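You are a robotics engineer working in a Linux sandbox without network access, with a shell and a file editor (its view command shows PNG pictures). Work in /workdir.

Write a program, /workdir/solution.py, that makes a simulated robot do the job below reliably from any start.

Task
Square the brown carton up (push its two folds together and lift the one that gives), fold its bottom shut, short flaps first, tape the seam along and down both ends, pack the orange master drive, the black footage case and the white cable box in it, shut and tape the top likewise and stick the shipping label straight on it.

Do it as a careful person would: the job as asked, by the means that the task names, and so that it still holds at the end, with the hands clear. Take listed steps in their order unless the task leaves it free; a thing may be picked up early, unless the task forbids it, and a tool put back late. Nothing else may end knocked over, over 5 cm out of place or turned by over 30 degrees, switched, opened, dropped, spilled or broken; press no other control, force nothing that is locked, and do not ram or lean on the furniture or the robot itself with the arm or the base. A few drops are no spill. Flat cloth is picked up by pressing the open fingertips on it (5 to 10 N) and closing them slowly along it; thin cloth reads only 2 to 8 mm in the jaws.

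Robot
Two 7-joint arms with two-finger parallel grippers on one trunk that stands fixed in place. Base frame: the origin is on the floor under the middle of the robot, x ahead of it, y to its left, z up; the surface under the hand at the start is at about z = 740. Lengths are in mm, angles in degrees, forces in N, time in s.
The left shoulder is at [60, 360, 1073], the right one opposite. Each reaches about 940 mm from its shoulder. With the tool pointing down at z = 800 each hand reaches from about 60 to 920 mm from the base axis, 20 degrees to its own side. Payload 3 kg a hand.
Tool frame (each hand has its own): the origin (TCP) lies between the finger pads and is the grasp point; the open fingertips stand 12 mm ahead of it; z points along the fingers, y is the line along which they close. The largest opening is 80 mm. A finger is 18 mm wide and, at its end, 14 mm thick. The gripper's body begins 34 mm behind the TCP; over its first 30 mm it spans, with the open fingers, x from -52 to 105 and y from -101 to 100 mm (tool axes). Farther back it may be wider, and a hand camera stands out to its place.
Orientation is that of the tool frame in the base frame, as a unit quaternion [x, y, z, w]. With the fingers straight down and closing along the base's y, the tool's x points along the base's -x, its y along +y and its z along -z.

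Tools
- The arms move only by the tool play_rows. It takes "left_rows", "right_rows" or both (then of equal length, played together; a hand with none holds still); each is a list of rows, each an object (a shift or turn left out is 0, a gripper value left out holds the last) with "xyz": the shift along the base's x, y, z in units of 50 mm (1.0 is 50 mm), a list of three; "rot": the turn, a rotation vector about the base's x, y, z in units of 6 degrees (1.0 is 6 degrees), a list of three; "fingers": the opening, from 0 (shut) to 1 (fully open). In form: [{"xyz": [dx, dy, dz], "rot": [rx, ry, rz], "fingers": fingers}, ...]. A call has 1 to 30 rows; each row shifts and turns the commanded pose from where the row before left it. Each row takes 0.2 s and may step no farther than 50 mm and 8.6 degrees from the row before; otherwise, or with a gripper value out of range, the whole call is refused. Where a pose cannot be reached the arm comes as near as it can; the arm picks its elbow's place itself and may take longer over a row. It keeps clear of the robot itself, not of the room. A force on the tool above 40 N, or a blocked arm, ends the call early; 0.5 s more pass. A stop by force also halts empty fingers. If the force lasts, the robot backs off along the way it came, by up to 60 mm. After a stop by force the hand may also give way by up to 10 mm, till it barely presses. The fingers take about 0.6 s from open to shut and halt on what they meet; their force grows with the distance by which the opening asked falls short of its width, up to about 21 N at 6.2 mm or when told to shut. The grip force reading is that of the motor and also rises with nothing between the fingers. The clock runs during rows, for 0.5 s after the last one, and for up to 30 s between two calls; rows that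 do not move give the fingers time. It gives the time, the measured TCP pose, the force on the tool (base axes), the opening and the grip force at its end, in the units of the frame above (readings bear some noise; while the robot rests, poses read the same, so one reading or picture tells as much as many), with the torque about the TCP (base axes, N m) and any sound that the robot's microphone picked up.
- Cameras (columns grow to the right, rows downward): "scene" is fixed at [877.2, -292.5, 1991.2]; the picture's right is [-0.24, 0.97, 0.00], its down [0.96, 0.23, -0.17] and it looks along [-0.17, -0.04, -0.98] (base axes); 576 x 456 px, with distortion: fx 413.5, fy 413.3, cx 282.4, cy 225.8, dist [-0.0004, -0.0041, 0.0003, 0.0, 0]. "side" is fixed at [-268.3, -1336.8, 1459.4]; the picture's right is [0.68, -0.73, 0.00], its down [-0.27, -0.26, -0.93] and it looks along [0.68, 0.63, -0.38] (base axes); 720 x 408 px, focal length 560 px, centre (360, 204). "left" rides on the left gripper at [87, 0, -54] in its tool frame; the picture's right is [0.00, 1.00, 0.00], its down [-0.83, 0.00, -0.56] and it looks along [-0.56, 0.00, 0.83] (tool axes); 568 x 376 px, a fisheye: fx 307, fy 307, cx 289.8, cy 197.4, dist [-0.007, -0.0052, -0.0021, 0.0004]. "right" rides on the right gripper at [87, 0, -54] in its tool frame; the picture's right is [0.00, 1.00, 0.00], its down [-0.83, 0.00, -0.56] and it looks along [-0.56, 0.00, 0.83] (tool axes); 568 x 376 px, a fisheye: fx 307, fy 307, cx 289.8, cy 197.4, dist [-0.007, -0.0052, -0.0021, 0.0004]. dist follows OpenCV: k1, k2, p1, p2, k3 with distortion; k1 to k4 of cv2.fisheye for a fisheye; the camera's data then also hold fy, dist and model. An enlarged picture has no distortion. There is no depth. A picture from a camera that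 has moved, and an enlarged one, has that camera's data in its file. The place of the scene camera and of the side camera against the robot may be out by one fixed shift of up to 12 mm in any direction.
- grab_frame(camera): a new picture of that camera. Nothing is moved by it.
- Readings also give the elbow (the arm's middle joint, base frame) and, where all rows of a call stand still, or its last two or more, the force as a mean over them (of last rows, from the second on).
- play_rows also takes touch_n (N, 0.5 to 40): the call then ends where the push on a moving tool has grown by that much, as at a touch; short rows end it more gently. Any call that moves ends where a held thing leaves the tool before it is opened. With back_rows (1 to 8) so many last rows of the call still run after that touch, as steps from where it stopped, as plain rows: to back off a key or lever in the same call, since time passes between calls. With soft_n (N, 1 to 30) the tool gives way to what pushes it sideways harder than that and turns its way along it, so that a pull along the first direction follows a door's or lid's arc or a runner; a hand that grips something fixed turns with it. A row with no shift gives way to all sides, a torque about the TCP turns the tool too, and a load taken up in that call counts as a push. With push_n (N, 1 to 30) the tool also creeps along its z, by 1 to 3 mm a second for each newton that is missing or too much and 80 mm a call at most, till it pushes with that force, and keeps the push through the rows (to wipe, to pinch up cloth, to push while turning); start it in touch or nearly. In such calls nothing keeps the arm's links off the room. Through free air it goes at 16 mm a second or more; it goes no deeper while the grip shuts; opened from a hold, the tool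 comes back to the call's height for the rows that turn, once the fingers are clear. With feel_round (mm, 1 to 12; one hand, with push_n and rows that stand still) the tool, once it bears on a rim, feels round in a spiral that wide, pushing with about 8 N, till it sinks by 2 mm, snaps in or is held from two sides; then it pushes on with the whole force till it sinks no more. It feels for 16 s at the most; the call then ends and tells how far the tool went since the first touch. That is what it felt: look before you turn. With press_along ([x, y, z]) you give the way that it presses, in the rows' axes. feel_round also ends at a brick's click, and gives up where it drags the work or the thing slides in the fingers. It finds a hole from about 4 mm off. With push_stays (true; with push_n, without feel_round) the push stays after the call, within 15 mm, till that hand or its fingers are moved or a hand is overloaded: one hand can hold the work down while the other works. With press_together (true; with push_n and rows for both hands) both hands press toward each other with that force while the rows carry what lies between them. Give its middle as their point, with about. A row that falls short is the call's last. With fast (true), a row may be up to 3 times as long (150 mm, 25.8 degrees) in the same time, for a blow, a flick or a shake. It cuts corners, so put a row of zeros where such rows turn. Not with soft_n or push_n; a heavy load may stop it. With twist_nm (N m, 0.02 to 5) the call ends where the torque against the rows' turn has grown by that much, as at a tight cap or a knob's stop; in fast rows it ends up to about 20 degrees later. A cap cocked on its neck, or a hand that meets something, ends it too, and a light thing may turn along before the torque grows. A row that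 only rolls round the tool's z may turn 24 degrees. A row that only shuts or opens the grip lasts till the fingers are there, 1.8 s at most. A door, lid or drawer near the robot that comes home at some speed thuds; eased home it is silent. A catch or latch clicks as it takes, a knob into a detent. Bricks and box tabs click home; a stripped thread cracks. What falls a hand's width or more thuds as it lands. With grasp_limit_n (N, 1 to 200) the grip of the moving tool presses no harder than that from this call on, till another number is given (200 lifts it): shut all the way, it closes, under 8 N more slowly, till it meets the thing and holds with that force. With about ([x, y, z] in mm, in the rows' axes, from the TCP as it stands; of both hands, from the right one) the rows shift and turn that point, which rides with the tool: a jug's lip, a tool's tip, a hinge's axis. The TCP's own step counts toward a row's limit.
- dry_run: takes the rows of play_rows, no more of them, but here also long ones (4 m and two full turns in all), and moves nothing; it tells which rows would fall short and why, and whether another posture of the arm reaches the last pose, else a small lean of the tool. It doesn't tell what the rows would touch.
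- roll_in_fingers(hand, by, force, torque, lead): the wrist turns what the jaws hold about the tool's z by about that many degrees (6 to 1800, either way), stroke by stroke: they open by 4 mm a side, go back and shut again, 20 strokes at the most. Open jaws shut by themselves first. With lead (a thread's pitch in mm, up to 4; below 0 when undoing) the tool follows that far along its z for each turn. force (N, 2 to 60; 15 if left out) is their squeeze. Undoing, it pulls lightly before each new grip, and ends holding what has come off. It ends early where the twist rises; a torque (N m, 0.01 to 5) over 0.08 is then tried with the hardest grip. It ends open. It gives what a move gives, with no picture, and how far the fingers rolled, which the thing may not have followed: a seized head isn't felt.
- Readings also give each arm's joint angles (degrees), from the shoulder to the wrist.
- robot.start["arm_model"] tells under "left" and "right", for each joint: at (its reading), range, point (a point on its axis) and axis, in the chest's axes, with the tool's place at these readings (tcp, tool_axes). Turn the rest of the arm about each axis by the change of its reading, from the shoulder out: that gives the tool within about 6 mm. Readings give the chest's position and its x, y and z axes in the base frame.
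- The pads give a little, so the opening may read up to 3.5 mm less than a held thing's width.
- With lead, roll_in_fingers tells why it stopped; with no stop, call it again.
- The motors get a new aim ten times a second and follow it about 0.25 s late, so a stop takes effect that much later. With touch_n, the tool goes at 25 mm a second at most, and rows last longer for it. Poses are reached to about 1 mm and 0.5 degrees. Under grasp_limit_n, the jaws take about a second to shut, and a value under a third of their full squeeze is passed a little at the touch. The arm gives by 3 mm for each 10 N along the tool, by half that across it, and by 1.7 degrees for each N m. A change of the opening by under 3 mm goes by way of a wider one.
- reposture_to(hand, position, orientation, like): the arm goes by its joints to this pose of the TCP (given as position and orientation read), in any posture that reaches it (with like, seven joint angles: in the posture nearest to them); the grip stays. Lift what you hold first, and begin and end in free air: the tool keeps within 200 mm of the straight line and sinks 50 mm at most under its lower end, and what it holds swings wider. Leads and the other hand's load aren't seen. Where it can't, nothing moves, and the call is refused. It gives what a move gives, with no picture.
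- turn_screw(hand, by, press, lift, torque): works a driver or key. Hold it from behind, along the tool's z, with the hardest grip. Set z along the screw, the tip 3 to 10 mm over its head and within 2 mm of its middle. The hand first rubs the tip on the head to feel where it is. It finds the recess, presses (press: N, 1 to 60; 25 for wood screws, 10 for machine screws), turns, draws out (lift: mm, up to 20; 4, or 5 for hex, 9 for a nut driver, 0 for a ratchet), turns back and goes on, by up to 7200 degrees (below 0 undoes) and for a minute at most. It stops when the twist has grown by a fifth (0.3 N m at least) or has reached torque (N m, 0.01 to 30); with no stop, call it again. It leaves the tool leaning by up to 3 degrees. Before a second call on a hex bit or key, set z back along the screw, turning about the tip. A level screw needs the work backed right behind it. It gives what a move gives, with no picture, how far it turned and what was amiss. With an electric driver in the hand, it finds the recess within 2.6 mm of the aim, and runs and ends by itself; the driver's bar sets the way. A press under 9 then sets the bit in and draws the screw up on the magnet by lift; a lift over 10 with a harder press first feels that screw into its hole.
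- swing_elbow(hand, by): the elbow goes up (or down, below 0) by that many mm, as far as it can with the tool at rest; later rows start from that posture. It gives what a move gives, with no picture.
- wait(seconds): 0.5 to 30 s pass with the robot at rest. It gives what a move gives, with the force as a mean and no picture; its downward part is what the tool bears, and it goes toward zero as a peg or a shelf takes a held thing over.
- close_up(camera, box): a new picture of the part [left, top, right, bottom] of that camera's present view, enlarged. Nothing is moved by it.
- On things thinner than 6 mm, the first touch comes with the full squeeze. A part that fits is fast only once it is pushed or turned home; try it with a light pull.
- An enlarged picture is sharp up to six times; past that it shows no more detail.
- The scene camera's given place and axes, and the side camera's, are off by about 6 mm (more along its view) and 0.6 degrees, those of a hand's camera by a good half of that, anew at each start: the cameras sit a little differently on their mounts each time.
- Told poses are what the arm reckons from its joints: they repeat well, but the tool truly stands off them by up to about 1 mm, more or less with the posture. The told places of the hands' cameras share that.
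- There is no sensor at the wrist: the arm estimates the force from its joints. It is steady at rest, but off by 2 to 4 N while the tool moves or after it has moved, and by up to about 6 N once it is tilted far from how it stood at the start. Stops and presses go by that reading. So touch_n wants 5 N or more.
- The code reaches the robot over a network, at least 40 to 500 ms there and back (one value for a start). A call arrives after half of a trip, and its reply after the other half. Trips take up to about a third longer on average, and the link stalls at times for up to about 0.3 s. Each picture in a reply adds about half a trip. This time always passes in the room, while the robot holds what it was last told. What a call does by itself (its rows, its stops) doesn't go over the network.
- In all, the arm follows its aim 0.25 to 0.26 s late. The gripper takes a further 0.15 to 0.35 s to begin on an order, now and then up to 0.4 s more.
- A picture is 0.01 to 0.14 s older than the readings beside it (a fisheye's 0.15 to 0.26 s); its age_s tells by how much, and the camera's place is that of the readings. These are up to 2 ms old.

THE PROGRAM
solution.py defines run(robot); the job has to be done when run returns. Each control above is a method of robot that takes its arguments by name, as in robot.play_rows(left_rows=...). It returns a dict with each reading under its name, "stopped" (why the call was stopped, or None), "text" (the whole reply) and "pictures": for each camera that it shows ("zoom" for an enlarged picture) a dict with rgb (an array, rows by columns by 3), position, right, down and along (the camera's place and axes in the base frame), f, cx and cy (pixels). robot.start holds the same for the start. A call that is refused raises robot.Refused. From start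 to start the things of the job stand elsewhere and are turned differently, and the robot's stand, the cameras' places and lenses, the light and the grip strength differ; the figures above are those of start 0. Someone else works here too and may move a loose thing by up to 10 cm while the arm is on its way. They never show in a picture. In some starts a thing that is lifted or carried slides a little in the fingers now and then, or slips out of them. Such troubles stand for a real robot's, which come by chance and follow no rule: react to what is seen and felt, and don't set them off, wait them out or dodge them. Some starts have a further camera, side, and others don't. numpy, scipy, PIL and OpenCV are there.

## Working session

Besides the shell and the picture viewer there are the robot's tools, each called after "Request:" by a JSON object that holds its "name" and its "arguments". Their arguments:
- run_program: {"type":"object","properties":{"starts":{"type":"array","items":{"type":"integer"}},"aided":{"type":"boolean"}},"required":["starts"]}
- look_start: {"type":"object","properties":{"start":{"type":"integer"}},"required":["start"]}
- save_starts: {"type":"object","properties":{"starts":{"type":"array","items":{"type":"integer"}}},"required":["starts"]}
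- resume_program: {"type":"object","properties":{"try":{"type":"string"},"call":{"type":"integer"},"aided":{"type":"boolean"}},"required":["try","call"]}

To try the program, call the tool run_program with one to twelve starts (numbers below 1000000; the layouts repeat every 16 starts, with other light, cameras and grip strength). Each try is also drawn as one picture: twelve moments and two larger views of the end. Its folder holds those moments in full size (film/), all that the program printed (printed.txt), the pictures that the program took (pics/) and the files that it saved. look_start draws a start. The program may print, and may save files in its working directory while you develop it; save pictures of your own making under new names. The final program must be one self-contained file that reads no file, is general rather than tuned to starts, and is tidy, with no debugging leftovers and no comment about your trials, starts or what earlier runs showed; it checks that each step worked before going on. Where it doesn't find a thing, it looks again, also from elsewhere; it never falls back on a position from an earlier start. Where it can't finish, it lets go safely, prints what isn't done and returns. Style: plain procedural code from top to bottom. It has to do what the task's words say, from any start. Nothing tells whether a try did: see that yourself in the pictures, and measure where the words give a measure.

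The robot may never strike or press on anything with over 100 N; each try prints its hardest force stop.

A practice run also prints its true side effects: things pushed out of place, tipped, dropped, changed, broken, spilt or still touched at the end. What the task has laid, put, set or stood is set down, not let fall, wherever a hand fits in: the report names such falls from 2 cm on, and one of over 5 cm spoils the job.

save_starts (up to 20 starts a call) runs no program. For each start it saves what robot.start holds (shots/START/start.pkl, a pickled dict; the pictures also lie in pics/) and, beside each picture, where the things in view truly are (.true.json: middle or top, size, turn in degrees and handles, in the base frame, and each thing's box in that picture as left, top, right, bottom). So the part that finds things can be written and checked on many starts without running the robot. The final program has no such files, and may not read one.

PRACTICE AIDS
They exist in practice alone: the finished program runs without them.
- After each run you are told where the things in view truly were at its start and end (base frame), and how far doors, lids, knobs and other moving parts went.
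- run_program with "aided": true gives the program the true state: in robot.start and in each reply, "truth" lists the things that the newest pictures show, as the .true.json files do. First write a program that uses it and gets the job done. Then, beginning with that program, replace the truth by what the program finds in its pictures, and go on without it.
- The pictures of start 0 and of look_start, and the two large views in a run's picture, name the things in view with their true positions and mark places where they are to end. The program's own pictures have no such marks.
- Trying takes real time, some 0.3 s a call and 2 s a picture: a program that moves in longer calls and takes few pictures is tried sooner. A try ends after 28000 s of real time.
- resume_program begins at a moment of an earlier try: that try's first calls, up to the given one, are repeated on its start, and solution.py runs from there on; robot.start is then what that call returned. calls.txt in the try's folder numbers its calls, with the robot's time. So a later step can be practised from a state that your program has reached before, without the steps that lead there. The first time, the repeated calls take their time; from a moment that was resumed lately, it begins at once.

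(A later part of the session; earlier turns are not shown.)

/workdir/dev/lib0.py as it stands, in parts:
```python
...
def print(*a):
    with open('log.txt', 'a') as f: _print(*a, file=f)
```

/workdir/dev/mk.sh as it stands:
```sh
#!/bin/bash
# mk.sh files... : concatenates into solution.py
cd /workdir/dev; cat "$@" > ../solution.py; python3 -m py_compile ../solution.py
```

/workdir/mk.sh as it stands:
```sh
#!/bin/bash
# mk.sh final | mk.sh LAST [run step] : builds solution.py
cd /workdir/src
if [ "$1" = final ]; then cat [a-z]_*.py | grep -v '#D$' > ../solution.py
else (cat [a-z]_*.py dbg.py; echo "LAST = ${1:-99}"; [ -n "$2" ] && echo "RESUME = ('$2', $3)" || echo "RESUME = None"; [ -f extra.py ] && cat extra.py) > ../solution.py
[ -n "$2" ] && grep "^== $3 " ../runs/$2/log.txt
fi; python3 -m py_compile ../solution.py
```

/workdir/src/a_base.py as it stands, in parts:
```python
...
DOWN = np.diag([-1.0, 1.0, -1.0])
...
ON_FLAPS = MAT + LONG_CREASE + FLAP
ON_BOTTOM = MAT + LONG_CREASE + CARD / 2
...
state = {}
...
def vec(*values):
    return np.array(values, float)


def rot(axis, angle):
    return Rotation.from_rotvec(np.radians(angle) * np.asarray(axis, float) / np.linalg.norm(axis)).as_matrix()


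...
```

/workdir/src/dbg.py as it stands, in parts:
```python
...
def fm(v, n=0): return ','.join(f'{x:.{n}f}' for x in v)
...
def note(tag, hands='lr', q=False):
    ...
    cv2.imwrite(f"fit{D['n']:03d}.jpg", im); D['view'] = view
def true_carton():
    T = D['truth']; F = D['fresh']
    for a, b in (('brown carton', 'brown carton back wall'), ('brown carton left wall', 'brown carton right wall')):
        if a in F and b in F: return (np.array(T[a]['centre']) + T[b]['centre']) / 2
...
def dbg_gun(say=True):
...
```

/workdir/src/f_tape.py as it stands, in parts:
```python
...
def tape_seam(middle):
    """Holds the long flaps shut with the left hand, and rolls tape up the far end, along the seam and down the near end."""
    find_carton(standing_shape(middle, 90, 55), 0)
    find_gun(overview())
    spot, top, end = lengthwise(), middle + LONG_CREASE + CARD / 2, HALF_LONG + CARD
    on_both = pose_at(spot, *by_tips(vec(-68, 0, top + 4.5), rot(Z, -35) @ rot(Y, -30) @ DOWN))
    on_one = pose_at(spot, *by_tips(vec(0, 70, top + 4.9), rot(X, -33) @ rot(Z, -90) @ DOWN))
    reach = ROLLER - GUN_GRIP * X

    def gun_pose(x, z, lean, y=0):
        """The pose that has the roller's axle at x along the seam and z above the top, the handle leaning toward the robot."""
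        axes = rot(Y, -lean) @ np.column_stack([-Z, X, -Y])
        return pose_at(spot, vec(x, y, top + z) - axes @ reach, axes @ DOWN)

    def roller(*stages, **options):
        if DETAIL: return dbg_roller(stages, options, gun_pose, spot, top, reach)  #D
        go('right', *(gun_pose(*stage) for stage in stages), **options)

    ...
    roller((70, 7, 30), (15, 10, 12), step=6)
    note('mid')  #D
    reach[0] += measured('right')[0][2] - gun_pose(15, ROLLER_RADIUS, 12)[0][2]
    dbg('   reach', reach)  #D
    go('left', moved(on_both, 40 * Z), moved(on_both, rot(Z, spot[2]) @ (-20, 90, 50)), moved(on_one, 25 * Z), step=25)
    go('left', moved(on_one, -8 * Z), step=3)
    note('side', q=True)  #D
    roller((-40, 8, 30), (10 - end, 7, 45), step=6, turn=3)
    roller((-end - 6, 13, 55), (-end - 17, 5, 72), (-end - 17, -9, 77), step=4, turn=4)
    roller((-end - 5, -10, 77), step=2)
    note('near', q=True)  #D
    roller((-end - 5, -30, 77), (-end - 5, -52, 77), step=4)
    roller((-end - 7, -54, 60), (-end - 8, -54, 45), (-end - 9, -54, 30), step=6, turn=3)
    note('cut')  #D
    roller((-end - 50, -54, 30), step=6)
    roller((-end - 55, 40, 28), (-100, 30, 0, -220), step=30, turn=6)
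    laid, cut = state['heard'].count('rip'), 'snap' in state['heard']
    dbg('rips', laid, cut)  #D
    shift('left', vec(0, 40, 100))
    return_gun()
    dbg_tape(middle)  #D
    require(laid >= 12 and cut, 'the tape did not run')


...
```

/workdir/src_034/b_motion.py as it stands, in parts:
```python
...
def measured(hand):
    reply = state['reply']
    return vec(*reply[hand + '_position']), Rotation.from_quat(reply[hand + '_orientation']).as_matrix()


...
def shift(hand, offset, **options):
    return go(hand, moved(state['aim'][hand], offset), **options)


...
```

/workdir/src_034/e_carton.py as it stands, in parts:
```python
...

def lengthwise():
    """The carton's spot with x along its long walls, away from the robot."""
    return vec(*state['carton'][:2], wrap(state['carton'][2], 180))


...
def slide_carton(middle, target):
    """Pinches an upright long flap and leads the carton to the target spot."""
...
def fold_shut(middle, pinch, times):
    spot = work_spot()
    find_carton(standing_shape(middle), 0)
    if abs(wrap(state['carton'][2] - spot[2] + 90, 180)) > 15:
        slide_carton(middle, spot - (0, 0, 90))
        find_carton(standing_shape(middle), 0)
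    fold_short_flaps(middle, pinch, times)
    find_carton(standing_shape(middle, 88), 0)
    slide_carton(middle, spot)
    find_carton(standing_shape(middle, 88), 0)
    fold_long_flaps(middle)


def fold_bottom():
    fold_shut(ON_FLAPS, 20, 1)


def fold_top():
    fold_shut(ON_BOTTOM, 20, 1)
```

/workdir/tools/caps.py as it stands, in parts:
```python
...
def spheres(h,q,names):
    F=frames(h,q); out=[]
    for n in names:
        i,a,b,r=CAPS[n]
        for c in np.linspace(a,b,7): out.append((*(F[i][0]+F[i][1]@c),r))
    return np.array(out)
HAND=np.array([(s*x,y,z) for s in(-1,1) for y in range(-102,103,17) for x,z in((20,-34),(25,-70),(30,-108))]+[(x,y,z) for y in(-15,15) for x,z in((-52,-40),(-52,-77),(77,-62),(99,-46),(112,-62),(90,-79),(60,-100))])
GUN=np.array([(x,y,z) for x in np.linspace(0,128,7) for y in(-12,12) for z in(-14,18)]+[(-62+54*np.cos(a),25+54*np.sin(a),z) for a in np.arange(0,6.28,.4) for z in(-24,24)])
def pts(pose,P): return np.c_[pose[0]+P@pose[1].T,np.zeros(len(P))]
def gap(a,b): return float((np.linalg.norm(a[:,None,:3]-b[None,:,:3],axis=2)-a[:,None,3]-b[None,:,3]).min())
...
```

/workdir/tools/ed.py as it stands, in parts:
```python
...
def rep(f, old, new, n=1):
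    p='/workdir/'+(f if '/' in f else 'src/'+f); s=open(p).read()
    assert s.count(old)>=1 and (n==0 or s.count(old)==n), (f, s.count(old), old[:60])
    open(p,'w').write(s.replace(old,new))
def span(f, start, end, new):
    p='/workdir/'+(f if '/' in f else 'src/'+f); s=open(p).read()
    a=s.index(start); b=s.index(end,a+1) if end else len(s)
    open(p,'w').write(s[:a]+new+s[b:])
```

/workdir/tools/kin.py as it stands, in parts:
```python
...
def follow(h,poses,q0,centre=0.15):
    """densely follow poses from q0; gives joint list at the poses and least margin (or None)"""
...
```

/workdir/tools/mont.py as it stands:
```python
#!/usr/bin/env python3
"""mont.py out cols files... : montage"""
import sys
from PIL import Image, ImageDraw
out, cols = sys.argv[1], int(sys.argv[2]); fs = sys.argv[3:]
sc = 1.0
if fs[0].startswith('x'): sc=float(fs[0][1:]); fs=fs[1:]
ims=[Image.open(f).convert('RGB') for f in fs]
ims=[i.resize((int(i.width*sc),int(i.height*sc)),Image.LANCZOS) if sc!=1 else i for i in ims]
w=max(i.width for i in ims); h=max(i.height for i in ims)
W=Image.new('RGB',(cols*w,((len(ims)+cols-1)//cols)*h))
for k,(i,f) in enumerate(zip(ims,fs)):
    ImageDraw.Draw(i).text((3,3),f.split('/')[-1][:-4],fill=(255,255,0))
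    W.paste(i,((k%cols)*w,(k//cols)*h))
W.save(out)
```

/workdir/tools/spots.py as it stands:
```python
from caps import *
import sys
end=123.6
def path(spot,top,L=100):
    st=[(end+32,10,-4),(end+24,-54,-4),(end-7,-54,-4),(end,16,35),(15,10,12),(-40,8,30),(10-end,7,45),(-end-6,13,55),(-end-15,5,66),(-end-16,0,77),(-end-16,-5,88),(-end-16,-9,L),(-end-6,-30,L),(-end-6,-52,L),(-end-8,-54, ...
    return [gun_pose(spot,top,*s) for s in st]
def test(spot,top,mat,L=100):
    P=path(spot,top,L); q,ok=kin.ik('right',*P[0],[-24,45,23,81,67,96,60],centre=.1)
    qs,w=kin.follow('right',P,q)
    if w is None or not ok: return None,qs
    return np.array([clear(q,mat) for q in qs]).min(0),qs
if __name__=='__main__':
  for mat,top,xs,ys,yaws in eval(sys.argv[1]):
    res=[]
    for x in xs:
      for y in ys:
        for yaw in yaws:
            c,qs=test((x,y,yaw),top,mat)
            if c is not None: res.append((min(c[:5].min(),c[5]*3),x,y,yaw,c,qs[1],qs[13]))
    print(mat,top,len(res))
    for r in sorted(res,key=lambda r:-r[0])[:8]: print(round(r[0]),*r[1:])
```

```bash
cd /workdir/tools && cat > spots2.py <<'E'
from spots import *
from multiprocessing import Pool
def one(a):
    mat,x,y,yaw=a; cs=[];Q=[]
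    for top in (850,933):
        c,qs=test((x,y,yaw),top,mat)
        if c is None: return None
        cs.append(c); Q.append(qs)
    c=np.min(cs,0); return (min(c[:5].min(),c[5]*3),x,y,yaw,c,Q[1][1],Q[0][13])
if __name__=='__main__':
  with Pool(2) as p:
    for mat,xs,ys,yaws in eval(sys.argv[1]):
        res=[r for r in p.map(one,[(mat,x,y,w) for x in xs for y in ys for w in yaws]) if r]; print(mat,len(res))
        for y in ys:
            for r in sorted([r for r in res if r[2]==y],key=lambda r:-r[0])[:2]: print(round(r[0]),*r[1:])
E
time python3 spots2.py "[(495,range(420,490,15),(-340,-310,-280),(22,28,34,40)),(545,range(470,560,15),(-330,-280,-230),(15,22,28,34)),(595,range(530,620,15),(-300,-260,-220),(8,15,22,28)),(695,range(590,680,20),(-280,-220),(5,10,15,22))]"
```

```text
495 60
18 465 -340 22 [100.  40. 151.  18.  23.  24.] [-11.  38.  -0.  89.  68. 116.  51.] [-55.  38.   0. 141.  13.  91. -99.]
13 450 -340 28 [126.  73. 175.  13.  25.  29.] [ -9.  37.  -0.  90.  65. 119.  50.] [-55.  39.   0. 136.   8.  95. -99.]
13 450 -310 28 [102.  46. 152.  13.  25.  25.] [ -7.  36.  -0.  92.  67. 117.  50.] [-52.  38.   0. 141.  11.  92. -99.]
13 465 -310 22 [ 77.  13. 128.  18.  23.  20.] [ -9.  37.  -0.  91.  70. 114.  52.] [ -52.   37.    0.  145.   17.   88. -100.]
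13 450 -280 28 [ 80.  19. 131.  13.  25.  20.] [ -4.  36.  -0.  93.  69. 114.  51.] [ -48.   37.    0.  144.   14.   89. -100.]
12 420 -280 34 [ 95.  42. 143.  12.  15.  23.] [ -2.  33.  -0.  98.  65. 116.  48.] [ -50.   37.    1.  142.    7.   91. -100.]
545 72
29 485 -330 22 [102.  38. 157.  31.  29.  25.] [-10.  41.  -0.  84.  70. 116.  54.] [-52.  38.   0. 140.  17.  92. -99.]
28 470 -330 22 [ 96.  33. 146.  40.  28.  23.] [-11.  39.  -0.  89.  69. 116.  52.] [ -53.   37.    0.  142.   15.   91. -100.]
20 470 -280 28 [ 93.  29. 146.  20.  29.  23.] [ -4.  39.  -0.  87.  70. 115.  53.] [ -46.   37.    1.  142.   16.   90. -100.]
16 485 -280 28 [100.  36. 157.  16.  29.  25.] [ -4.  42.  -0.  83.  70. 116.  55.] [-44.  38.   1. 140.  18.  92. -99.]
12 470 -230 34 [ 93.  29. 150.  12.  29.  23.] [  3.  41.  -0.  84.  71. 115.  54.] [-38.  37.   1. 142.  18.  91. -99.]
10 485 -230 34 [102.  37. 163.  10.  29.  25.] [  3.  44.  -0.  79.  71. 116.  56.] [-37.  38.   1. 140.  20.  92. -99.]
595 61
29 530 -300 22 [100.  31. 170.  33.  29.  26.] [ -8.  49.   0.  71.  74. 115.  60.] [-43.  38.   0. 139.  25.  93. -98.]
26 605 -300 8 [ 77.  38. 159.  26.  34.  18.] [-11.  60.   1.  54.  82. 107.  69.] [ -34.   37.    0.  144.   48.   89. -100.]
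26 605 -260 8 [ 66.  35. 146.  26.  34.  14.] [ -8.  58.   1.  58.  83. 104.  68.] [ -28.   36.    0.  147.   54.   88. -102.]
22 590 -260 15 [ 83.  31. 164.  22.  31.  20.] [ -6.  59.   1.  55.  81. 109.  68.] [ -32.   37.    0.  142.   44.   90. -100.]
26 605 -220 8 [ 66.  47. 138.  26.  34.  10.] [ -5.  56.   1.  60.  84. 100.  67.] [ -21.   36.    0.  149.   61.   88. -104.]
24 590 -220 8 [ 51.  31. 124.  41.  29.   8.] [ -5.  52.   1.  66.  83. 100.  65.] [ -22.   36.    0.  151.   61.   87. -106.]
695 15
47 630 -280 5 [ 85.  58. 163.  91.  50.  16.] [-10.  65.   1.  46.  84. 103.  73.] [ -28.   37.    0.  145.   57.   89. -101.]
38 590 -280 22 [131.  63. 209.  63.  38.  17.] [ -6.  68.   1.  40.  80. 116.  74.] [-36.  40.   1. 133.  33.  96. -96.]
42 610 -220 15 [ 89.  54. 171.  80.  42.  19.] [ -3.  66.   1.  43.  83. 106.  74.] [ -24.   37.    0.  142.   51.   90. -100.]
38 590 -220 22 [105.  46. 186.  63.  38.  22.] [ -1.  66.   1.  44.  81. 111.  73.] [-28.  38.   0. 138.  41.  92. -98.]
real	0m40.090s
user	1m16.392s
sys	0m0.082s
```

```bash
cd /workdir/tools && cat > spots3.py <<'E'
from spots import *
ALL=['sh','l2','up','el','fa','fb','w','w7']
def lpose(spot,top,p,R):
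    T=rot(Z,spot[2]); return T@(V(*p)+V(0,0,top)-12*R[:,2])+V(spot[0],spot[1],0),T@R
def body(h,q,gun=False):
    pose=kin.fk(h,q); return np.vstack([spheres(h,q,ALL),pts(pose,HAND)]+([pts(pose,GUN)] if gun else []))
def both(spot,top,mat,hy=-35,lean=30,hx=-68,sy=-90,sl=33):
    c,qs=test(spot,top,mat)
    A=lpose(spot,top,(hx,0,4.5),rot(Z,hy)@rot(Y,-lean)@DOWN); B=lpose(spot,top,(0,70,4.9),rot(Z,sy)@rot(Y,-sl)@DOWN)
    qa,ok=kin.ik('left',*A,[50,38,9,89,-41,32,62],centre=.1); qb,w=kin.follow('left',[B],qa)
    ga=[gap(body('left',qa),body('right',q,True)) for q in qs[:5]]
    gb=[gap(body('left',qb[0]),body('right',q,True)) for q in qs[4:]] if w is not None else None
    print(spot,top,hy,lean,c,np.array(ga),round(min(gb)) if gb else None,ok,qa,qb[0] if qb else None)
if __name__=='__main__': exec(sys.argv[1])
E
python3 spots3.py "
both((568,-270,10),933,495); both((568,-270,10),933,495,0)
for top in (933,850):
  for s,m in (((465,-340,22),495),((505,-310,22),545),((550,-290,22),595),((585,-280,17),637),((615,-260,10),695)):
    both(s,top,m); both(s,top,m,-45,25)
"
```

```text
(568, -270, 10) 933 -35 30 [ 54.   2. 136.  44. 112.  12.] [132. 115. 112.  49.  40.] 31 True [ 57.  37.  -0.  91. -32.  30.  57.] [ 31.  33.  18. 101.  24.  21. -56.]
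(568, -270, 10) 933 0 30 [ 54.   2. 136.  44. 112.  12.] [130.  99. 111.  42.  25.] 31 True [ 64.  44.  -4.  75. -32.  55.  88.] [ 31.  33.  19. 101.  24.  21. -56.]
(465, -340, 22) 933 -35 30 [108.  46. 164.  57.  53.  24.] [171. 141. 112.  49.  40.] 31 True [ 70.  46.  -2.  74. -32.  47.  76.] [ 42.  31.  17. 108.  -9.  10.  -5.]
(465, -340, 22) 933 -45 25 [108.  46. 164.  57.  53.  24.] [164. 136. 106.  44.  39.] 31 True [ 67.  45.   0.  76. -25.  44.  60.] [ 44.  31.  16. 108.  -6.  10.  -8.]
(505, -310, 22) 933 -35 30 [104.  39. 171.  62.  83.  24.] [155. 136. 112.  49.  40.] 31 True [ 66.  43.  -2.  79. -33.  43.  74.] [ 36.  31.  20. 109.  -4.  10. -14.]
(505, -310, 22) 933 -45 25 [104.  39. 171.  62.  83.  24.] [151. 132. 106.  44.  39.] 31 True [ 63.  42.   0.  80. -25.  41.  57.] [ 38.  31.  18. 109.   0.  10. -17.]
(550, -290, 22) 933 -35 30 [118.  51. 194.  65. 112.  27.] [113.  97. 112.  49.  40.] 31 True [ 62.  43.  -1.  79. -32.  42.  70.] [ 32.  33.  21. 105.   2.  12. -23.]
(550, -290, 22) 933 -45 25 [118.  51. 194.  65. 112.  27.] [108.  92. 106.  44.  39.] 31 True [ 59.  43.   0.  80. -24.  40.  53.] [ 34.  32.  18. 105.   6.  12. -26.]
(585, -280, 17) 933 -35 30 [111.  47. 191.  81. 113.  24.] [ 83.  74. 110.  49.  40.] 31 True [ 58.  43.  -1.  80. -31.  37.  61.] [ 31.  35.  19.  99.  14.  18. -41.]
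(585, -280, 17) 933 -45 25 [111.  47. 191.  81. 113.  24.] [ 78.  69. 106.  44.  39.] 31 True [ 56.  43.   1.  80. -21.  37.  43.] [ 33.  35.  17.  99.  18.  18. -44.]
(615, -260, 10) 933 -35 30 [ 95.  48. 178. 122. 116.  18.] [ 71.  66. 110.  49.  40.] 31 True [ 53.  41.   0.  86. -29.  30.  51.] [ 32.  37.  14.  93.  26.  26. -60.]
(615, -260, 10) 933 -45 25 [ 95.  48. 178. 122. 116.  18.] [ 66.  62. 106.  44.  39.] 31 True [ 51.  41.   3.  84. -17.  32.  30.] [ 34.  37.  12.  93.  28.  27. -61.]
(465, -340, 22) 850 -35 30 [100.  40. 151.  18.  23.  25.] [171. 141. 112.  49.  40.] 31 True [ 70.  53.  -3.  74. -35.  41.  80.] [ 39.  42.  18. 105. -31.   3.  12.]
(465, -340, 22) 850 -45 25 [100.  40. 151.  18.  23.  25.] [164. 136. 106.  44.  39.] 31 True [ 67.  52.  -0.  75. -28.  38.  64.] [ 41.  42.  16. 105. -26.   3.   8.]
(505, -310, 22) 850 -35 30 [ 94.  28. 157.  21.  29.  26.] [171. 141. 112.  49.  40.] 31 True [ 66.  50.  -3.  78. -36.  37.  78.] [ 32.  43.  22. 106. -29.   4.   4.]
(505, -310, 22) 850 -45 25 [ 94.  28. 157.  21.  29.  26.] [164. 136. 106.  44.  39.] 31 True [ 63.  50.  -0.  80. -28.  34.  61.] [ 34.  42.  20. 106. -23.   3.  -0.]
(550, -290, 22) 850 -35 30 [106.  36. 180.  23.  29.  29.] [154. 128. 112.  49.  40.] 31 True [ 62.  51.  -3.  78. -36.  36.  75.] [ 26.  44.  25. 103. -23.   6.  -6.]
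(550, -290, 22) 850 -45 25 [106.  36. 180.  23.  29.  29.] [150. 124. 106.  44.  39.] 31 True [ 59.  50.   0.  79. -27.  33.  57.] [ 28.  44.  23. 104. -16.   5. -11.]
(585, -280, 17) 850 -35 30 [ 97.  34. 178.  45.  30.  27.] [120.  97. 112.  49.  40.] 31 True [ 58.  51.  -2.  79. -35.  31.  67.] [ 22.  48.  28.  98. -10.  10. -27.]
(585, -280, 17) 850 -45 25 [ 97.  34. 178.  45.  30.  27.] [116.  92. 106.  44.  39.] 31 True [ 55.  51.   1.  79. -25.  30.  47.] [ 25.  47.  26.  98.  -2.  10. -32.]
(615, -260, 10) 850 -35 30 [ 82.  55. 164.  99.  41.  21.] [104.  85. 112.  49.  40.] 31 True [ 53.  49.  -0.  84. -34.  24.  56.] [ 20.  49.  28.  93.   7.  17. -51.]
(615, -260, 10) 850 -45 25 [ 82.  55. 164.  99.  41.  21.] [100.  80. 106.  44.  39.] 31 True [ 50.  49.   3.  83. -22.  25.  35.] [ 24.  48.  24.  93.  15.  18. -56.]
```

```bash
cd /workdir && for s in 0 1 4 5 9 10; do echo "-- $s"; grep -E "bent|\] 20 " -A1 runs/034_start$s/log.txt | grep -v "^--" | grep -v "\] 90" | cut -c1-170; done; grep -h leant runs/035_start1/log.txt runs/036_start1/log.txt -B2 | cut -c1-200
```

```text
-- 0
[69] bent |l 592,-101,901 d-2,-2,-0 F1,-3,-0 o21 |r 651,-328,901 d-1,3,-0 F-1,6,1 o21 lb155 rb158 rw90 
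[76] carton 594.5,-221.1,-75.4,1.5 c0.26 yaw -76.0 
[88] 20 |l 577,-148,1004 F-2,6,-3 |r 616,-298,1005 d1,-3,0 F2,-6,1 bb22 fb20 lb86 rb86 rw89 
-- 1
[123] bent |l 576,-148,902 d-0,-2,1 F-0,-6,1 o20 |r 616,-380,901 d-1,3,0 F-2,5,1 o21 lb158 rb155 rw89 
[130] carton 567.5,-268.6,-80.3,0.5 c0.29 yaw -80.0 
[142] 20 |l 556,-194,1003 d1,3,-1 F-4,5,4 |r 582,-348,1005 d0,-3,0 F2,-6,-0 bb21 fb20 lb85 rb85 rw89 
-- 4
[68] bent |l 612,-119,902 d-1,-2,1 F2,-5,1 o19 |r 661,-350,901 d-2,2,-0 F-2,4,1 o20 lb157 rb158 rw90 
[75] carton 608.0,-240.0,-77.9,0.9 c0.32 yaw -78.0 
[87] 20 |l 596,-168,1004 F-2,6,0 |r 628,-318,1005 d1,-3,-0 F2,-7,2 bb24 fb20 lb86 rb87 rw89 
-- 5
[69] bent |l 599,-116,902 d0,-2,1 F-0,-5,0 o20 |r 651,-345,900 d-2,2,-0 F-1,3,0 o21 lb155 rb159 rw90 
[76] carton 597.4,-235.8,-77.2,0.9 c0.32 yaw -78.0 
[88] 20 |l 580,-163,1003 d-1,2,-2 F-4,7,-1 |r 616,-313,1005 d2,-2,0 F4,-7,1 bb24 fb19 lb86 rb86 rw89 
[238] bent |l 594,-115,819 d-0,-2,1 F0,-5,-1 o21 |r 649,-343,817 d-1,3,-1 F-1,4,0 o21 bb90 lb90 lt157 rb90 rt155 rw89 
[245] carton 594.4,-234.9,-76.7,-0.6 c0.31 yaw 103.0 or:1,-15,759/-0 bl:2,-14,782/-0 wh:3,-14,810/-0 
[257] 20 |l 581,-163,920 d1,2,-1 F-2,10,2 |r 613,-314,921 d-0,-3,-1 F0,-8,1 bb90 bt18 fb90 ft22 lt84 rt83 rw89 
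-- 9
[130] bent |l 608,-174,901 d-1,-2,-0 F2,-3,-1 o20 |r 638,-407,900 d-0,3,-1 F-1,4,0 o20 lb155 rb158 rw90 
[137] carton 594.8,-293.4,-82.9,1.0 c0.30 yaw -83.0 
[149] 20 |l 588,-221,1003 F-1,9,-2 |r 607,-373,1004 d1,-2,-0 F2,-9,0 bb25 fb18 lb83 rb86 rw90 
   [150] STOP stopped in row 5 (left hand): the force on the tool passed its limit at 43 N (the readings are from after the stop); the
-- 10
[87] bent |l 585,-54,901 F2,-4,-1 o21 |r 660,-279,901 d-2,2,0 F-1,4,-1 o21 lb159 rb155 rw89 
[94] carton 596.2,-176.7,-71.8,0.9 c0.31 yaw -71.0 
[106] 20 |l 572,-106,1004 F-4,8,-2 |r 623,-250,1005 d2,-2,1 F5,-8,-2 bb20 fb23 lb85 rb84 rw89 
  gun ([507.0, -616.0, 773.0], 10.0) True
[168] gun |r 483,-638,768 F1,0,1 o22 bb90 fb90 lb90 rb90 
   [171] extra {'the right upper arm leant on something, up to 19 N': ''}
```

```bash
cd /workdir && cat tools/ed.py && PYTHONPATH=tools:$PYTHONPATH python3 - <<'E'
from ed import *
rep('e_carton','''def lengthwise():''','''def taping_spot():
    """Where the hand with the level tape gun clears the table's edge, and the gun's handle passes the right shoulder."""
    x = np.clip(590, state['mat'][0] - 85, state['mat'][0] - 35)
    return vec(x, np.interp(x, (460, 610), (-335, -260)), np.interp(x, (560, 610), (22, 10)))


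def lengthwise():''')
rep('e_carton','''    slide_carton(middle, spot)
''','''    slide_carton(middle, taping_spot())
''')
rep('e_carton','fold_shut(ON_FLAPS, 20, 1)','fold_shut(ON_FLAPS, 12, 2)')
rep('e_carton','fold_shut(ON_BOTTOM, 20, 1)','fold_shut(ON_BOTTOM, 12, 2)')
span('f_tape','''    roller((-end - 6, 13, 55)''','''    laid, cut''','''    roller((-end - 6, 13, 55), (-end - 15, 5, 66), (-end - 16, -5, 88), (-end - 15, -10, 100), step=10, turn=4)
    note('near', q=True)  #D
    inward = dict(push_n=7, press_along=(rot(Z, spot[2]) @ X).tolist())
    roller((-end - 11, -10, 100), step=1, **inward)
    roller((-end - 11, -30, 100), (-end - 11, -53, 100), step=4, **inward)
    state['aim']['right'] = measured('right')
    note('down', q=True)  #D
    roller((-end - 10, -54, 80), (-end - 9, -54, 60), (-end - 8, -54, 45), (-end - 9, -54, 38), (-end - 10, -54, 30), step=10, turn=4)
    note('cut')  #D
    roller((-end - 50, -54, 30), step=6)
    roller((-end - 55, 40, 28), (-100, 30, 0, -220), step=30, turn=6)
''')
E
sed -n '/near/,/laid/p' src/f_tape.py | tail -22; cd tools; python3 spots3.py "
for m in (495,545,595,637,695):
  x=np.clip(590,m-85,m-35); s=(x,round(np.interp(x,(460,610),(-335,-260))),round(np.interp(x,(560,610),(22,10))))
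  for top in (933,850): both(s,top,m,sl=24)
"
```

```text
"""from ed import *: rep(file, old, new) / span(file, start, end, new)"""
def rep(f, old, new, n=1):
    p='/workdir/'+(f if '/' in f else 'src/'+f); s=open(p).read()
    assert s.count(old)>=1 and (n==0 or s.count(old)==n), (f, s.count(old), old[:60])
    open(p,'w').write(s.replace(old,new))
def span(f, start, end, new):
    p='/workdir/'+(f if '/' in f else 'src/'+f); s=open(p).read()
    a=s.index(start); b=s.index(end,a+1) if end else len(s)
    open(p,'w').write(s[:a]+new+s[b:])
        if 'rip' in state['heard']:
            break
    note(f'pressed {depth}', q=True)  #D
    roller((end - depth, -14, -4), (end + 8, -6, -2), step=4)
    roller((end + 13, 6, 12), (end + 12, 9, 30), (end, 16, 35), (end - 14, 7, 35), step=4, turn=4)
    roller((70, 7, 30), (15, 10, 12), step=6)
    note('mid')  #D
    reach[0] += measured('right')[0][2] - gun_pose(15, ROLLER_RADIUS, 12)[0][2]
    dbg('   reach', reach)  #D
    go('left', moved(on_both, 40 * Z), moved(on_both, rot(Z, spot[2]) @ (-20, 90, 50)), moved(on_one, 25 * Z), step=25)
    go('left', moved(on_one, -8 * Z), step=3)
    note('side', q=True)  #D
    roller((-40, 8, 30), (10 - end, 7, 45), step=6, turn=3)
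    roller((-end - 6, 13, 55), (-end - 17, 5, 72), (-end - 17, -9, 77), step=4, turn=4)
    roller((-end - 5, -10, 77), step=2)
    note('near', q=True)  #D
    roller((-end - 5, -30, 77), (-end - 5, -52, 77), step=4)
    roller((-end - 7, -54, 60), (-end - 8, -54, 45), (-end - 9, -54, 30), step=6, turn=3)
    note('cut')  #D
    roller((-end - 50, -54, 30), step=6)
    roller((-end - 55, 40, 28), (-100, 30, 0, -220), step=30, turn=6)
    laid, cut = state['heard'].count('rip'), 'snap' in state['heard']
(np.int64(460), -335, 22) 933 -35 30 [101.  39. 157.  59.  50.  23.] [168. 141. 112.  49.  40.] 21 True [ 70.  44.  -2.  77. -33.  47.  77.] [ 50.  30.   9. 104.  -1.  23. -10.]
(np.int64(460), -335, 22) 850 -35 30 [ 93.  34. 144.  19.  18.  24.] [171. 141. 112.  49.  40.] 21 True [ 71.  51.  -3.  76. -36.  41.  81.] [ 45.  40.  14. 103. -13.  15.  -2.]
(np.int64(510), -310, 22) 933 -35 30 [106.  42. 174.  59.  88.  25.] [151. 132. 112.  49.  40.] 21 True [ 66.  43.  -2.  79. -33.  44.  73.] [ 46.  31.  10. 102.   2.  24. -17.]
(np.int64(510), -310, 22) 850 -35 30 [ 96.  30. 161.  19.  29.  26.] [171. 141. 112.  49.  40.] 21 True [ 66.  51.  -3.  78. -36.  38.  78.] [ 40.  41.  16. 101. -10.  16. -10.]
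(np.int64(560), -285, 22) 933 -35 30 [122.  55. 200.  59. 112.  28.] [101.  87. 112.  49.  40.] 21 True [ 61.  43.  -1.  79. -32.  41.  69.] [ 42.  33.  10.  98.   6.  26. -24.]
(np.int64(560), -285, 22) 850 -35 30 [110.  40. 186.  19.  29.  30.] [141. 115. 112.  49.  40.] 21 True [ 61.  51.  -2.  78. -36.  35.  74.] [ 36.  42.  16.  98.  -5.  18. -18.]
(np.int64(590), -270, 15) 933 -35 30 [100.  44. 181.  82. 113.  21.] [ 86.  77. 112.  49.  40.] 21 True [ 57.  41.  -0.  84. -31.  34.  59.] [ 39.  35.   9.  93.  13.  31. -40.]
(np.int64(590), -270, 15) 850 -35 30 [ 87.  31. 167.  49.  31.  24.] [124. 100. 112.  49.  40.] 21 True [ 57.  49.  -1.  82. -36.  28.  65.] [ 33.  44.  16.  93.   4.  23. -36.]
(np.int64(610), -260, 10) 933 -35 30 [ 90.  43. 173. 127. 115.  17.] [ 81.  74. 112.  49.  40.] 21 True [ 53.  40.   0.  86. -29.  30.  51.] [ 38.  38.   7.  89.  17.  36. -49.]
(np.int64(610), -260, 10) 850 -35 30 [ 78.  50. 159. 100.  37.  20.] [116.  94. 112.  49.  40.] 21 True [ 53.  48.  -0.  85. -35.  24.  57.] [ 33.  46.  14.  89.  10.  27. -48.]Traceback (most recent call last):
  File "<stdin>", line 2, in <module>
  File "/workdir/tools/ed.py", line 3, in rep
    p='/workdir/'+(f if '/' in f else 'src/'+f); s=open(p).read()
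                                                   ~~~~^^^
FileNotFoundError: [Errno 2] No such file or directory: '/workdir/src/e_carton'
```

```bash
cd /workdir && sed -i "s|p='/workdir/'+(f if '/' in f else 'src/'+f)|p='/workdir/'+(f if '/' in f else 'src/'+f+('' if f.endswith('.py') else '.py'))|" tools/ed.py && PYTHONPATH=tools:$PYTHONPATH python3 - <<'E'
from ed import *
rep('e_carton','''def lengthwise():''','''def taping_spot():
    """Where the hand with the level tape gun clears the table's edge, and the gun's handle passes the right shoulder."""
    x = np.clip(590, state['mat'][0] - 85, state['mat'][0] - 35)
    return vec(x, np.interp(x, (460, 610), (-335, -260)), np.interp(x, (560, 610), (22, 10)))


def lengthwise():''')
rep('e_carton','''    slide_carton(middle, spot)
''','''    slide_carton(middle, taping_spot())
''')
rep('e_carton','fold_shut(ON_FLAPS, 20, 1)','fold_shut(ON_FLAPS, 12, 2)')
rep('e_carton','fold_shut(ON_BOTTOM, 20, 1)','fold_shut(ON_BOTTOM, 12, 2)')
rep('f_tape',"vec(0, 70, top + 4.9), rot(X, -33)","vec(0, 70, top + 4), rot(X, -26)")
span('f_tape','''    roller((-end - 6, 13, 55)''','''    laid, cut''','''    roller((-end - 6, 13, 55), (-end - 15, 5, 66), (-end - 16, -5, 88), (-end - 15, -10, 100), step=10, turn=4)
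    note('near', q=True)  #D
    inward = dict(push_n=7, press_along=(rot(Z, spot[2]) @ X).tolist())
    for stroke, step in ((2, 0.3), (20, 4), (21, 4)):
        n = len(state['heard'])  #D
        shift('right', -stroke * Z, step=step, **inward)
        note('down ' + state['heard'][n:] + fm(state['reply']['right_wrist_torque'], 2), 'r', q=True); dbg_gun()  #D
    state['aim']['right'] = measured('right')
    roller((-end - 10, -54, 80), (-end - 9, -54, 60), (-end - 8, -54, 45), (-end - 9, -54, 38), (-end - 10, -54, 30), step=10, turn=4)
    note('cut')  #D
    roller((-end - 50, -54, 30), step=6)
    roller((-end - 55, 40, 28), (-100, 30, 0, -220), step=30, turn=6)
''')
E
./mk.sh 4 034_start1 3; python3 tools/mock.py "range(16)" "[3,4]" 2>&1 | head -40
```

```text
== 3 fold the bottom shut [call 114] t=248.1 real=359
0 work [ 595.  -222.    14.5] pack [ 567. -172.   32.] 735
1 work [ 565.  -270.    10.1] pack [ 530. -205.   32.] 735
2 work [ 595.  -270.     9.5] pack [ 530. -205.   32.] 735
3 work [ 595.  -190.    17.6] pack [ 570. -165.   32.] 732
4 work [ 610.  -240.    12.3] pack [ 620. -115.   32.] 734
5 work [ 595.  -240.    12.6] pack [ 545. -190.   32.] 733
6 work [ 595.  -239.    12.7] pack [ 561.8 -172.7   32. ] 732
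7 work [ 595.  -295.     6.9] pack [ 500. -225.   32.] 732
8 work [ 595.  -190.    17.6] pack [ 570. -165.   32.] 732
9 work [ 595.  -295.     6.9] pack [ 500. -225.   32.] 732
10 work [ 595.  -177.    18.9] pack [ 578. -157.   32.] 732
11 work [ 595.  -279.     8.6] pack [ 510. -219.   32.] 733
12 work [ 595.  -270.     9.5] pack [ 528.9 -203.2   32. ] 733
13 work [ 565.  -270.    10.1] pack [ 530. -205.   32.] 735
14 work [ 595.  -270.     9.5] pack [ 533.1 -201.9   32. ] 735
15 work [ 595.  -240.    12.6] pack [ 545. -190.   32.] 733
sim time 218
```

Request:
{"name": "resume_program", "arguments": {"try": "034_start1", "call": 114, "aided": true}}

```text
start 1: the program ran to its end; ended at 489 s after 109 calls; force stops 0; side effects: none; picture: runs/039_start1/film.png
truly, at the start (base frame, mm): brown carton middle [495.0, -250.0, 746.0], turned -14.0 degrees; orange master drive middle [476.0, -9.0, 755.0], turned -83.0 degrees; brown carton inside top [485.0, -293.0, 832.0], turned -14.0 degrees; black footage case middle [528.0, 154.0, 756.0], turned -98.0 degrees; white cable box middle [438.0, 287.0, 756.0], turned 83.0 degrees; shipping label middle [585.0, 40.0, 819.0], turned -90.0 degrees; label feeder middle [611.0, 40.0, 781.0], turned -90.0 degrees; brown carton back bottom flap middle [638.0, -382.0, 756.0], turned to 0.0 degrees (shut 90.0, open 0.0); brown carton right bottom flap middle [673.0, -386.0, 749.0], turned to -0.0 degrees (shut 90.0, open 0.0); brown carton back wall middle [660.0, -291.0, 756.0], turned to 178.0 degrees (shut 90.0, open 0.0); brown carton front bottom flap middle [473.0, -341.0, 746.0], turned to 0.0 degrees (shut 90.0, open 0.0); brown carton left bottom flap middle [440.0, -329.0, 753.0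], turned to 0.0 degrees (shut 90.0, open 0.0); green packing mat middle [495.0, -270.0, 742.0], turned -90.0 degrees; brown carton left wall middle [461.0, -242.0, 753.0], turned to 2.0 degrees (shut 90.0, open 0.0); brown carton back top flap middle [683.0, -200.0, 756.0], turned to 0.0 degrees (shut 90.0, open 0.0); red tape gun middle [504.0, -616.0, 773.0], turned 10.0 degrees
truly, at the end (base frame, mm): brown carton middle [496.0, -413.0, 880.0], turned 23.0 degrees; orange master drive middle [444.0, 46.0, 755.0], turned -83.0 degrees; brown carton inside top [462.0, -333.0, 925.0], turned 23.0 degrees; black footage case middle [528.0, 154.0, 756.0], turned -98.0 degrees; white cable box middle [438.0, 287.0, 756.0], turned 83.0 degrees; shipping label middle [585.0, 40.0, 819.0], turned -90.0 degrees; brown carton right bottom flap middle [536.0, -300.0, 926.0], turned to 92.1 degrees (shut 90.0, open 0.0); brown carton right wall middle [577.0, -284.0, 880.0], turned to 87.8 degrees (shut 90.0, open 0.0); brown carton front bottom flap middle [479.0, -373.0, 931.0], turned to 90.2 degrees (shut 90.0, open 0.0); brown carton back bottom flap middle [450.0, -290.0, 931.0], turned to 90.2 degrees (shut 90.0, open 0.0); brown carton right top flap middle [577.0, -284.0, 791.0], turned to 0.0 degrees (shut 90.0, open 0.0); brown carton back wall middle [433.0, -251.0, 880.0], turned to 92.2 degrees (shut 90.0, open 0.0); brown carton left bottom flap middle [393.0, -364.0, 926.0], turned to 91.8 degrees (shut 90.0, open 0.0); brown carton front top flap middle [496.0, -412.0, 787.0], turned to 0.9 degrees (shut 90.0, open 0.0); brown carton back top flap middle [434.0, -252.0, 787.0], turned to 1.5 degrees (shut 90.0, open 0.0); green packing mat middle [495.0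, -270.0, 742.0], turned -90.0 degrees
truly, parts that move: brown carton back bottom flap turns from 90 (shut) to 0 (open) degrees: 0 at the start, 0 to 90.3 on the way, 90.2 at the end; brown carton right bottom flap turns from 90 (shut) to 0 (open) degrees: -0 at the start, -0.1 to 164.7 on the way, 92.1 at the end; brown carton back wall turns from 90 (shut) to 0 (open) degrees: 178 at the start, 47.7 to 178 on the way, 92.2 at the end; brown carton front bottom flap turns from 90 (shut) to 0 (open) degrees: 0 at the start, -0.5 to 90.4 on the way, 90.2 at the end; brown carton left bottom flap turns from 90 (shut) to 0 (open) degrees: 0 at the start, 0 to 165.1 on the way, 91.8 at the end; brown carton left wall turns from 90 (shut) to 0 (open) degrees: 2 at the start, 2 to 132.3 on the way, 87.8 at the end; brown carton back top flap turns from 90 (shut) to 0 (open) degrees: 0 at the start, 0 to 1.5 on the way, 1.5 at the end; brown carton left top flap turns from 90 (shut) to 0 (open) degrees: 0 at the start, 0 to 0.3 on the way, 0.2 at the end
```

```bash
cd /workdir && cut -c1-200 runs/039_start1/log.txt; python3 tools/mont.py /tmp/m.png 2 x0.7 runs/039_start1/tape*.jpg
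```

```text
== 3 fold the bottom shut [call 114] t=248.1 real=167
[118] carton 568.6,-269.6,-80.5,-0.6 c0.29 yaw -80.0 
[123] bent |l 577,-147,901 F-1,-1,1 o13 |r 617,-383,901 F-1,-1,0 o14 lb165 rb164 rw89 
[127] bent |l 577,-146,901 F-0,-1,0 o14 |r 616,-382,902 F-1,0,2 o14 lb165 rb165 rw89 
[134] carton 569.0,-269.3,-79.6,0.8 c0.29 yaw -79.0 
[137] pinched |r 482,-285,996 d-2,-0,0 F-0,-1,1 o3 lb92 rb92 rw88 
[138] slid |r 493,-415,997 F-0,0,0 o3 lb92 rb92 rw88 
[143] carton 464.4,-336.1,21.9,2.9 c0.20 yaw 22.0 
[145] long |l 418,-222,1003 F-2,1,2 q11,26,48,115,-33,20,12 |r 509,-449,1003 F-2,2,2 q-24,1,4,127,23,74,-142 lb92 rb92 rw88 
[146] 20 |l 435,-265,1004 d-1,2,-1 F-5,5,1 |r 493,-407,1004 F1,-5,1 bb21 fb22 lb92 rb92 rw88 
[147] 90 |l 452,-309,950 d-1,0,3 F-2,2,6 |r 476,-364,950 d1,-1,3 F-1,-3,6 bb89 fb88 lb92 rb92 rw88 
[149] 90 |l 452,-309,949 d-1,0,3 F-3,4,6 |r 476,-364,948 d1,-1,2 F-1,-1,4 bb89 fb90 lb92 rb92 rw88 
[151] 90 |l 453,-309,949 d-1,0,2 F-2,1,6 |r 475,-363,948 d0,-0,2 F-1,-2,5 bb90 fb89 lb92 rb92 rw88 
== 4 tape the bottom [call 153] t=346.8 real=247
[157] carton 464.4,-337.0,22.2,2.9 c0.21 yaw 22.0 
[163] held |l 396,-362,948 d0,-1,8 F-2,-0,15 o75 q59,46,14,74,-46,51,82 bb90 fb90 lb92 rb92 rw88 
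bared 0 [31.1 27.6]
[169] gun |r 483,-638,768 F-1,0,0 o22 bb90 fb90 lb92 rb92 
   g28,17,5 a-1,-0
[176] 24,-54,-4 d-1.2,0.8 F-2,-2 T0.11 o22.0 g29,17,4 a-0,-2 b-6 
[177] -7,-54,-4 d3.8,0.3 F4,-3 T-0.44 o23.2 g27,19,4 a4,-3 b-6 
[178] -7,-44,-4 d3.2,-0.0 F2,-3 T-0.46 o23.2 g27,20,3 a5,-3 b-6 rip
[178] pressed 7 |l 396,-362,948 d0,-1,8 F-2,0,13 o75 q59,46,14,74,-46,51,82 |r 616,-276,1054 e1.1 F1,4,-3 o23 q-27,34,18,97,60,110,51 bb90 fb90 lb92 rb92 rw88 rip1
[179] -7,-14,-4 d2.5,-0.6 F1,-4 T-0.37 o23.2 g27,20,3 a5,-3 b-6 rip
[180] 8,-6,-2 d0.2,0.2 F-0,-2 T0.06 o22.0 g29,17,3 a0,-3 b-6 
[181] 13,6,12 d-2.0,0.2 F-3,-3 T0.29 o22.0 g30,18,3 a0,-3 b-6 
[182] 12,9,30 d-1.8,0.1 F-0,-3 T0.28 o22.0 g30,17,3 a0,-3 b-6 
[183] 0,16,35 d-1.6,-0.1 F-1,-3 T0.38 o22.0 g30,17,3 a1,-4 b-6 
[184] -14,7,35 d3.0,3.5 F-0,5 T-0.47 o22.4 g29,18,4 a2,-3 b-6 rip
[185] 70,7,30 d2.6,2.6 F-0,6 T-0.41 o23.2 g28,19,3 a4,-3 b-6 rip
[186] 15,10,12 d2.4,3.9 F0,11 T-0.45 o23.9 g28,21,4 a7,-3 b-6 rip
[186] mid |l 396,-362,948 d0,-1,8 F-2,-0,14 o76 |r 476,-331,1117 d-2,1,4 e1.3 F-1,3,11 o24 bb90 fb90 lb92 rb92 rip5
   reach [168.9 -35.    0. ]
[188] side |l 437,-268,948 d1,-0,8 F-1,1,15 o76 q27,36,34,102,-32,23,10 |r 476,-331,1117 d-2,1,4 e1.2 F-2,2,13 o24 q-37,10,15,121,56,120,28 bb90 fb90 lb92 rb92 rw88 rip5
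[189] -40,8,30 d-2.0,-0.0 F-2,2 T0.09 o23.2 g28,20,3 a5,-4 b-6 rip, rip, rip
[190] 10,7,45 d-2.8,-0.4 F-2,1 T-0.09 o22.8 g29,19,3 a4,-4 b-6 rip, rip, rip
[191] -6,13,55 d-5.1,-2.8 F-2,-2 T0.38 o22.0 g30,18,3 a1,-3 b-6 
[192] -15,5,66 d-3.3,-1.8 F-1,-3 T0.27 o22.0 g30,17,3 a-0,-3 b-6 
[193] -16,-5,88 d-2.5,-0.4 F-1,-2 T0.41 o22.0 g30,17,4 a0,-3 b-6 rip
[194] -15,-10,100 d-2.6,-0.1 F-4,-2 T0.37 o22.0 g30,17,3 a0,-4 b-6 rip
[194] near |l 437,-268,948 d1,-1,8 F-0,-0,14 o76 q27,36,34,102,-32,23,10 |r 174,-455,928 d-3,-1,0 F-4,1,-2 o22 q-57,14,0,150,11,106,-97 bb90 fb90 lb92 rb92 rw88 rip13
[195] down -0.25,0.15,0.29 |r 174,-455,926 d-2,-1,-0 F-6,0,-1 o22 q-57,14,0,150,11,106,-97 bb90 fb90 lb92 rb92 rw88 rip13
   g31,17,3 a-0,-3
[197] down rip-0.22,0.12,0.06 |r 174,-455,906 d-2,-1,0 F-8,-1,-2 o22 q-57,18,0,149,11,103,-97 bb90 fb90 lb92 rb92 rw88 rip14
   g31,17,4 a0,-3
[199] down rip-0.26,0.26,0.27 |r 174,-455,885 d-2,-0,0 F-6,1,-2 o22 q-57,22,0,148,11,100,-98 bb90 fb90 lb92 rb92 rw88 rip15
   g30,17,4 a0,-3
[201] -10,-54,80 d-1.4,-2.0 F-6,-4 T0.72 o22.0 g31,17,4 a-0,-3 b2 
[202] -9,-54,60 d0.6,-0.4 F-5,-2 T0.43 o22.4 g31,16,4 a-2,-3 b2 
   [203] extra {'heard': 'snap'}
[203] -8,-54,45 d1.3,-0.2 F-5,-3 T0.55 o22.4 g31,16,4 a-2,-3 b2 snap
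[204] -9,-54,38 d-0.4,-0.1 F-7,-0 T0.65 o22.4 g31,16,4 a-2,-3 b2 
[205] -10,-54,30 d-0.0,1.2 F-9,3 T0.67 o23.6 g31,14,5 a-6,-0 b2 
[205] cut |l 439,-267,948 d3,0,8 F4,0,13 o75 |r 290,-407,1044 F-10,-0,3 o24 bb90 fb90 lb92 rb92 rw88 rip15
[206] -50,-54,30 d0.5,-0.7 F-2,-2 T0.27 o23.6 g31,13,5 a-6,-0 b2 
[208] 24,30,0 d1.5,-0.4 F-3,-2 T0.15 o22.0 g30,17,5 a0,-1 b1 
rips 15 True
   [216] extra {'right hand out of reach, approached as far as the arm can': 'row 9 (row 9: joint 2, 4 at its end (1 is at the shoulder); short by 25.0 mm and 2.0 degrees)'}
== 5 turn the carton over [call 223] t=489.3 real=503
```

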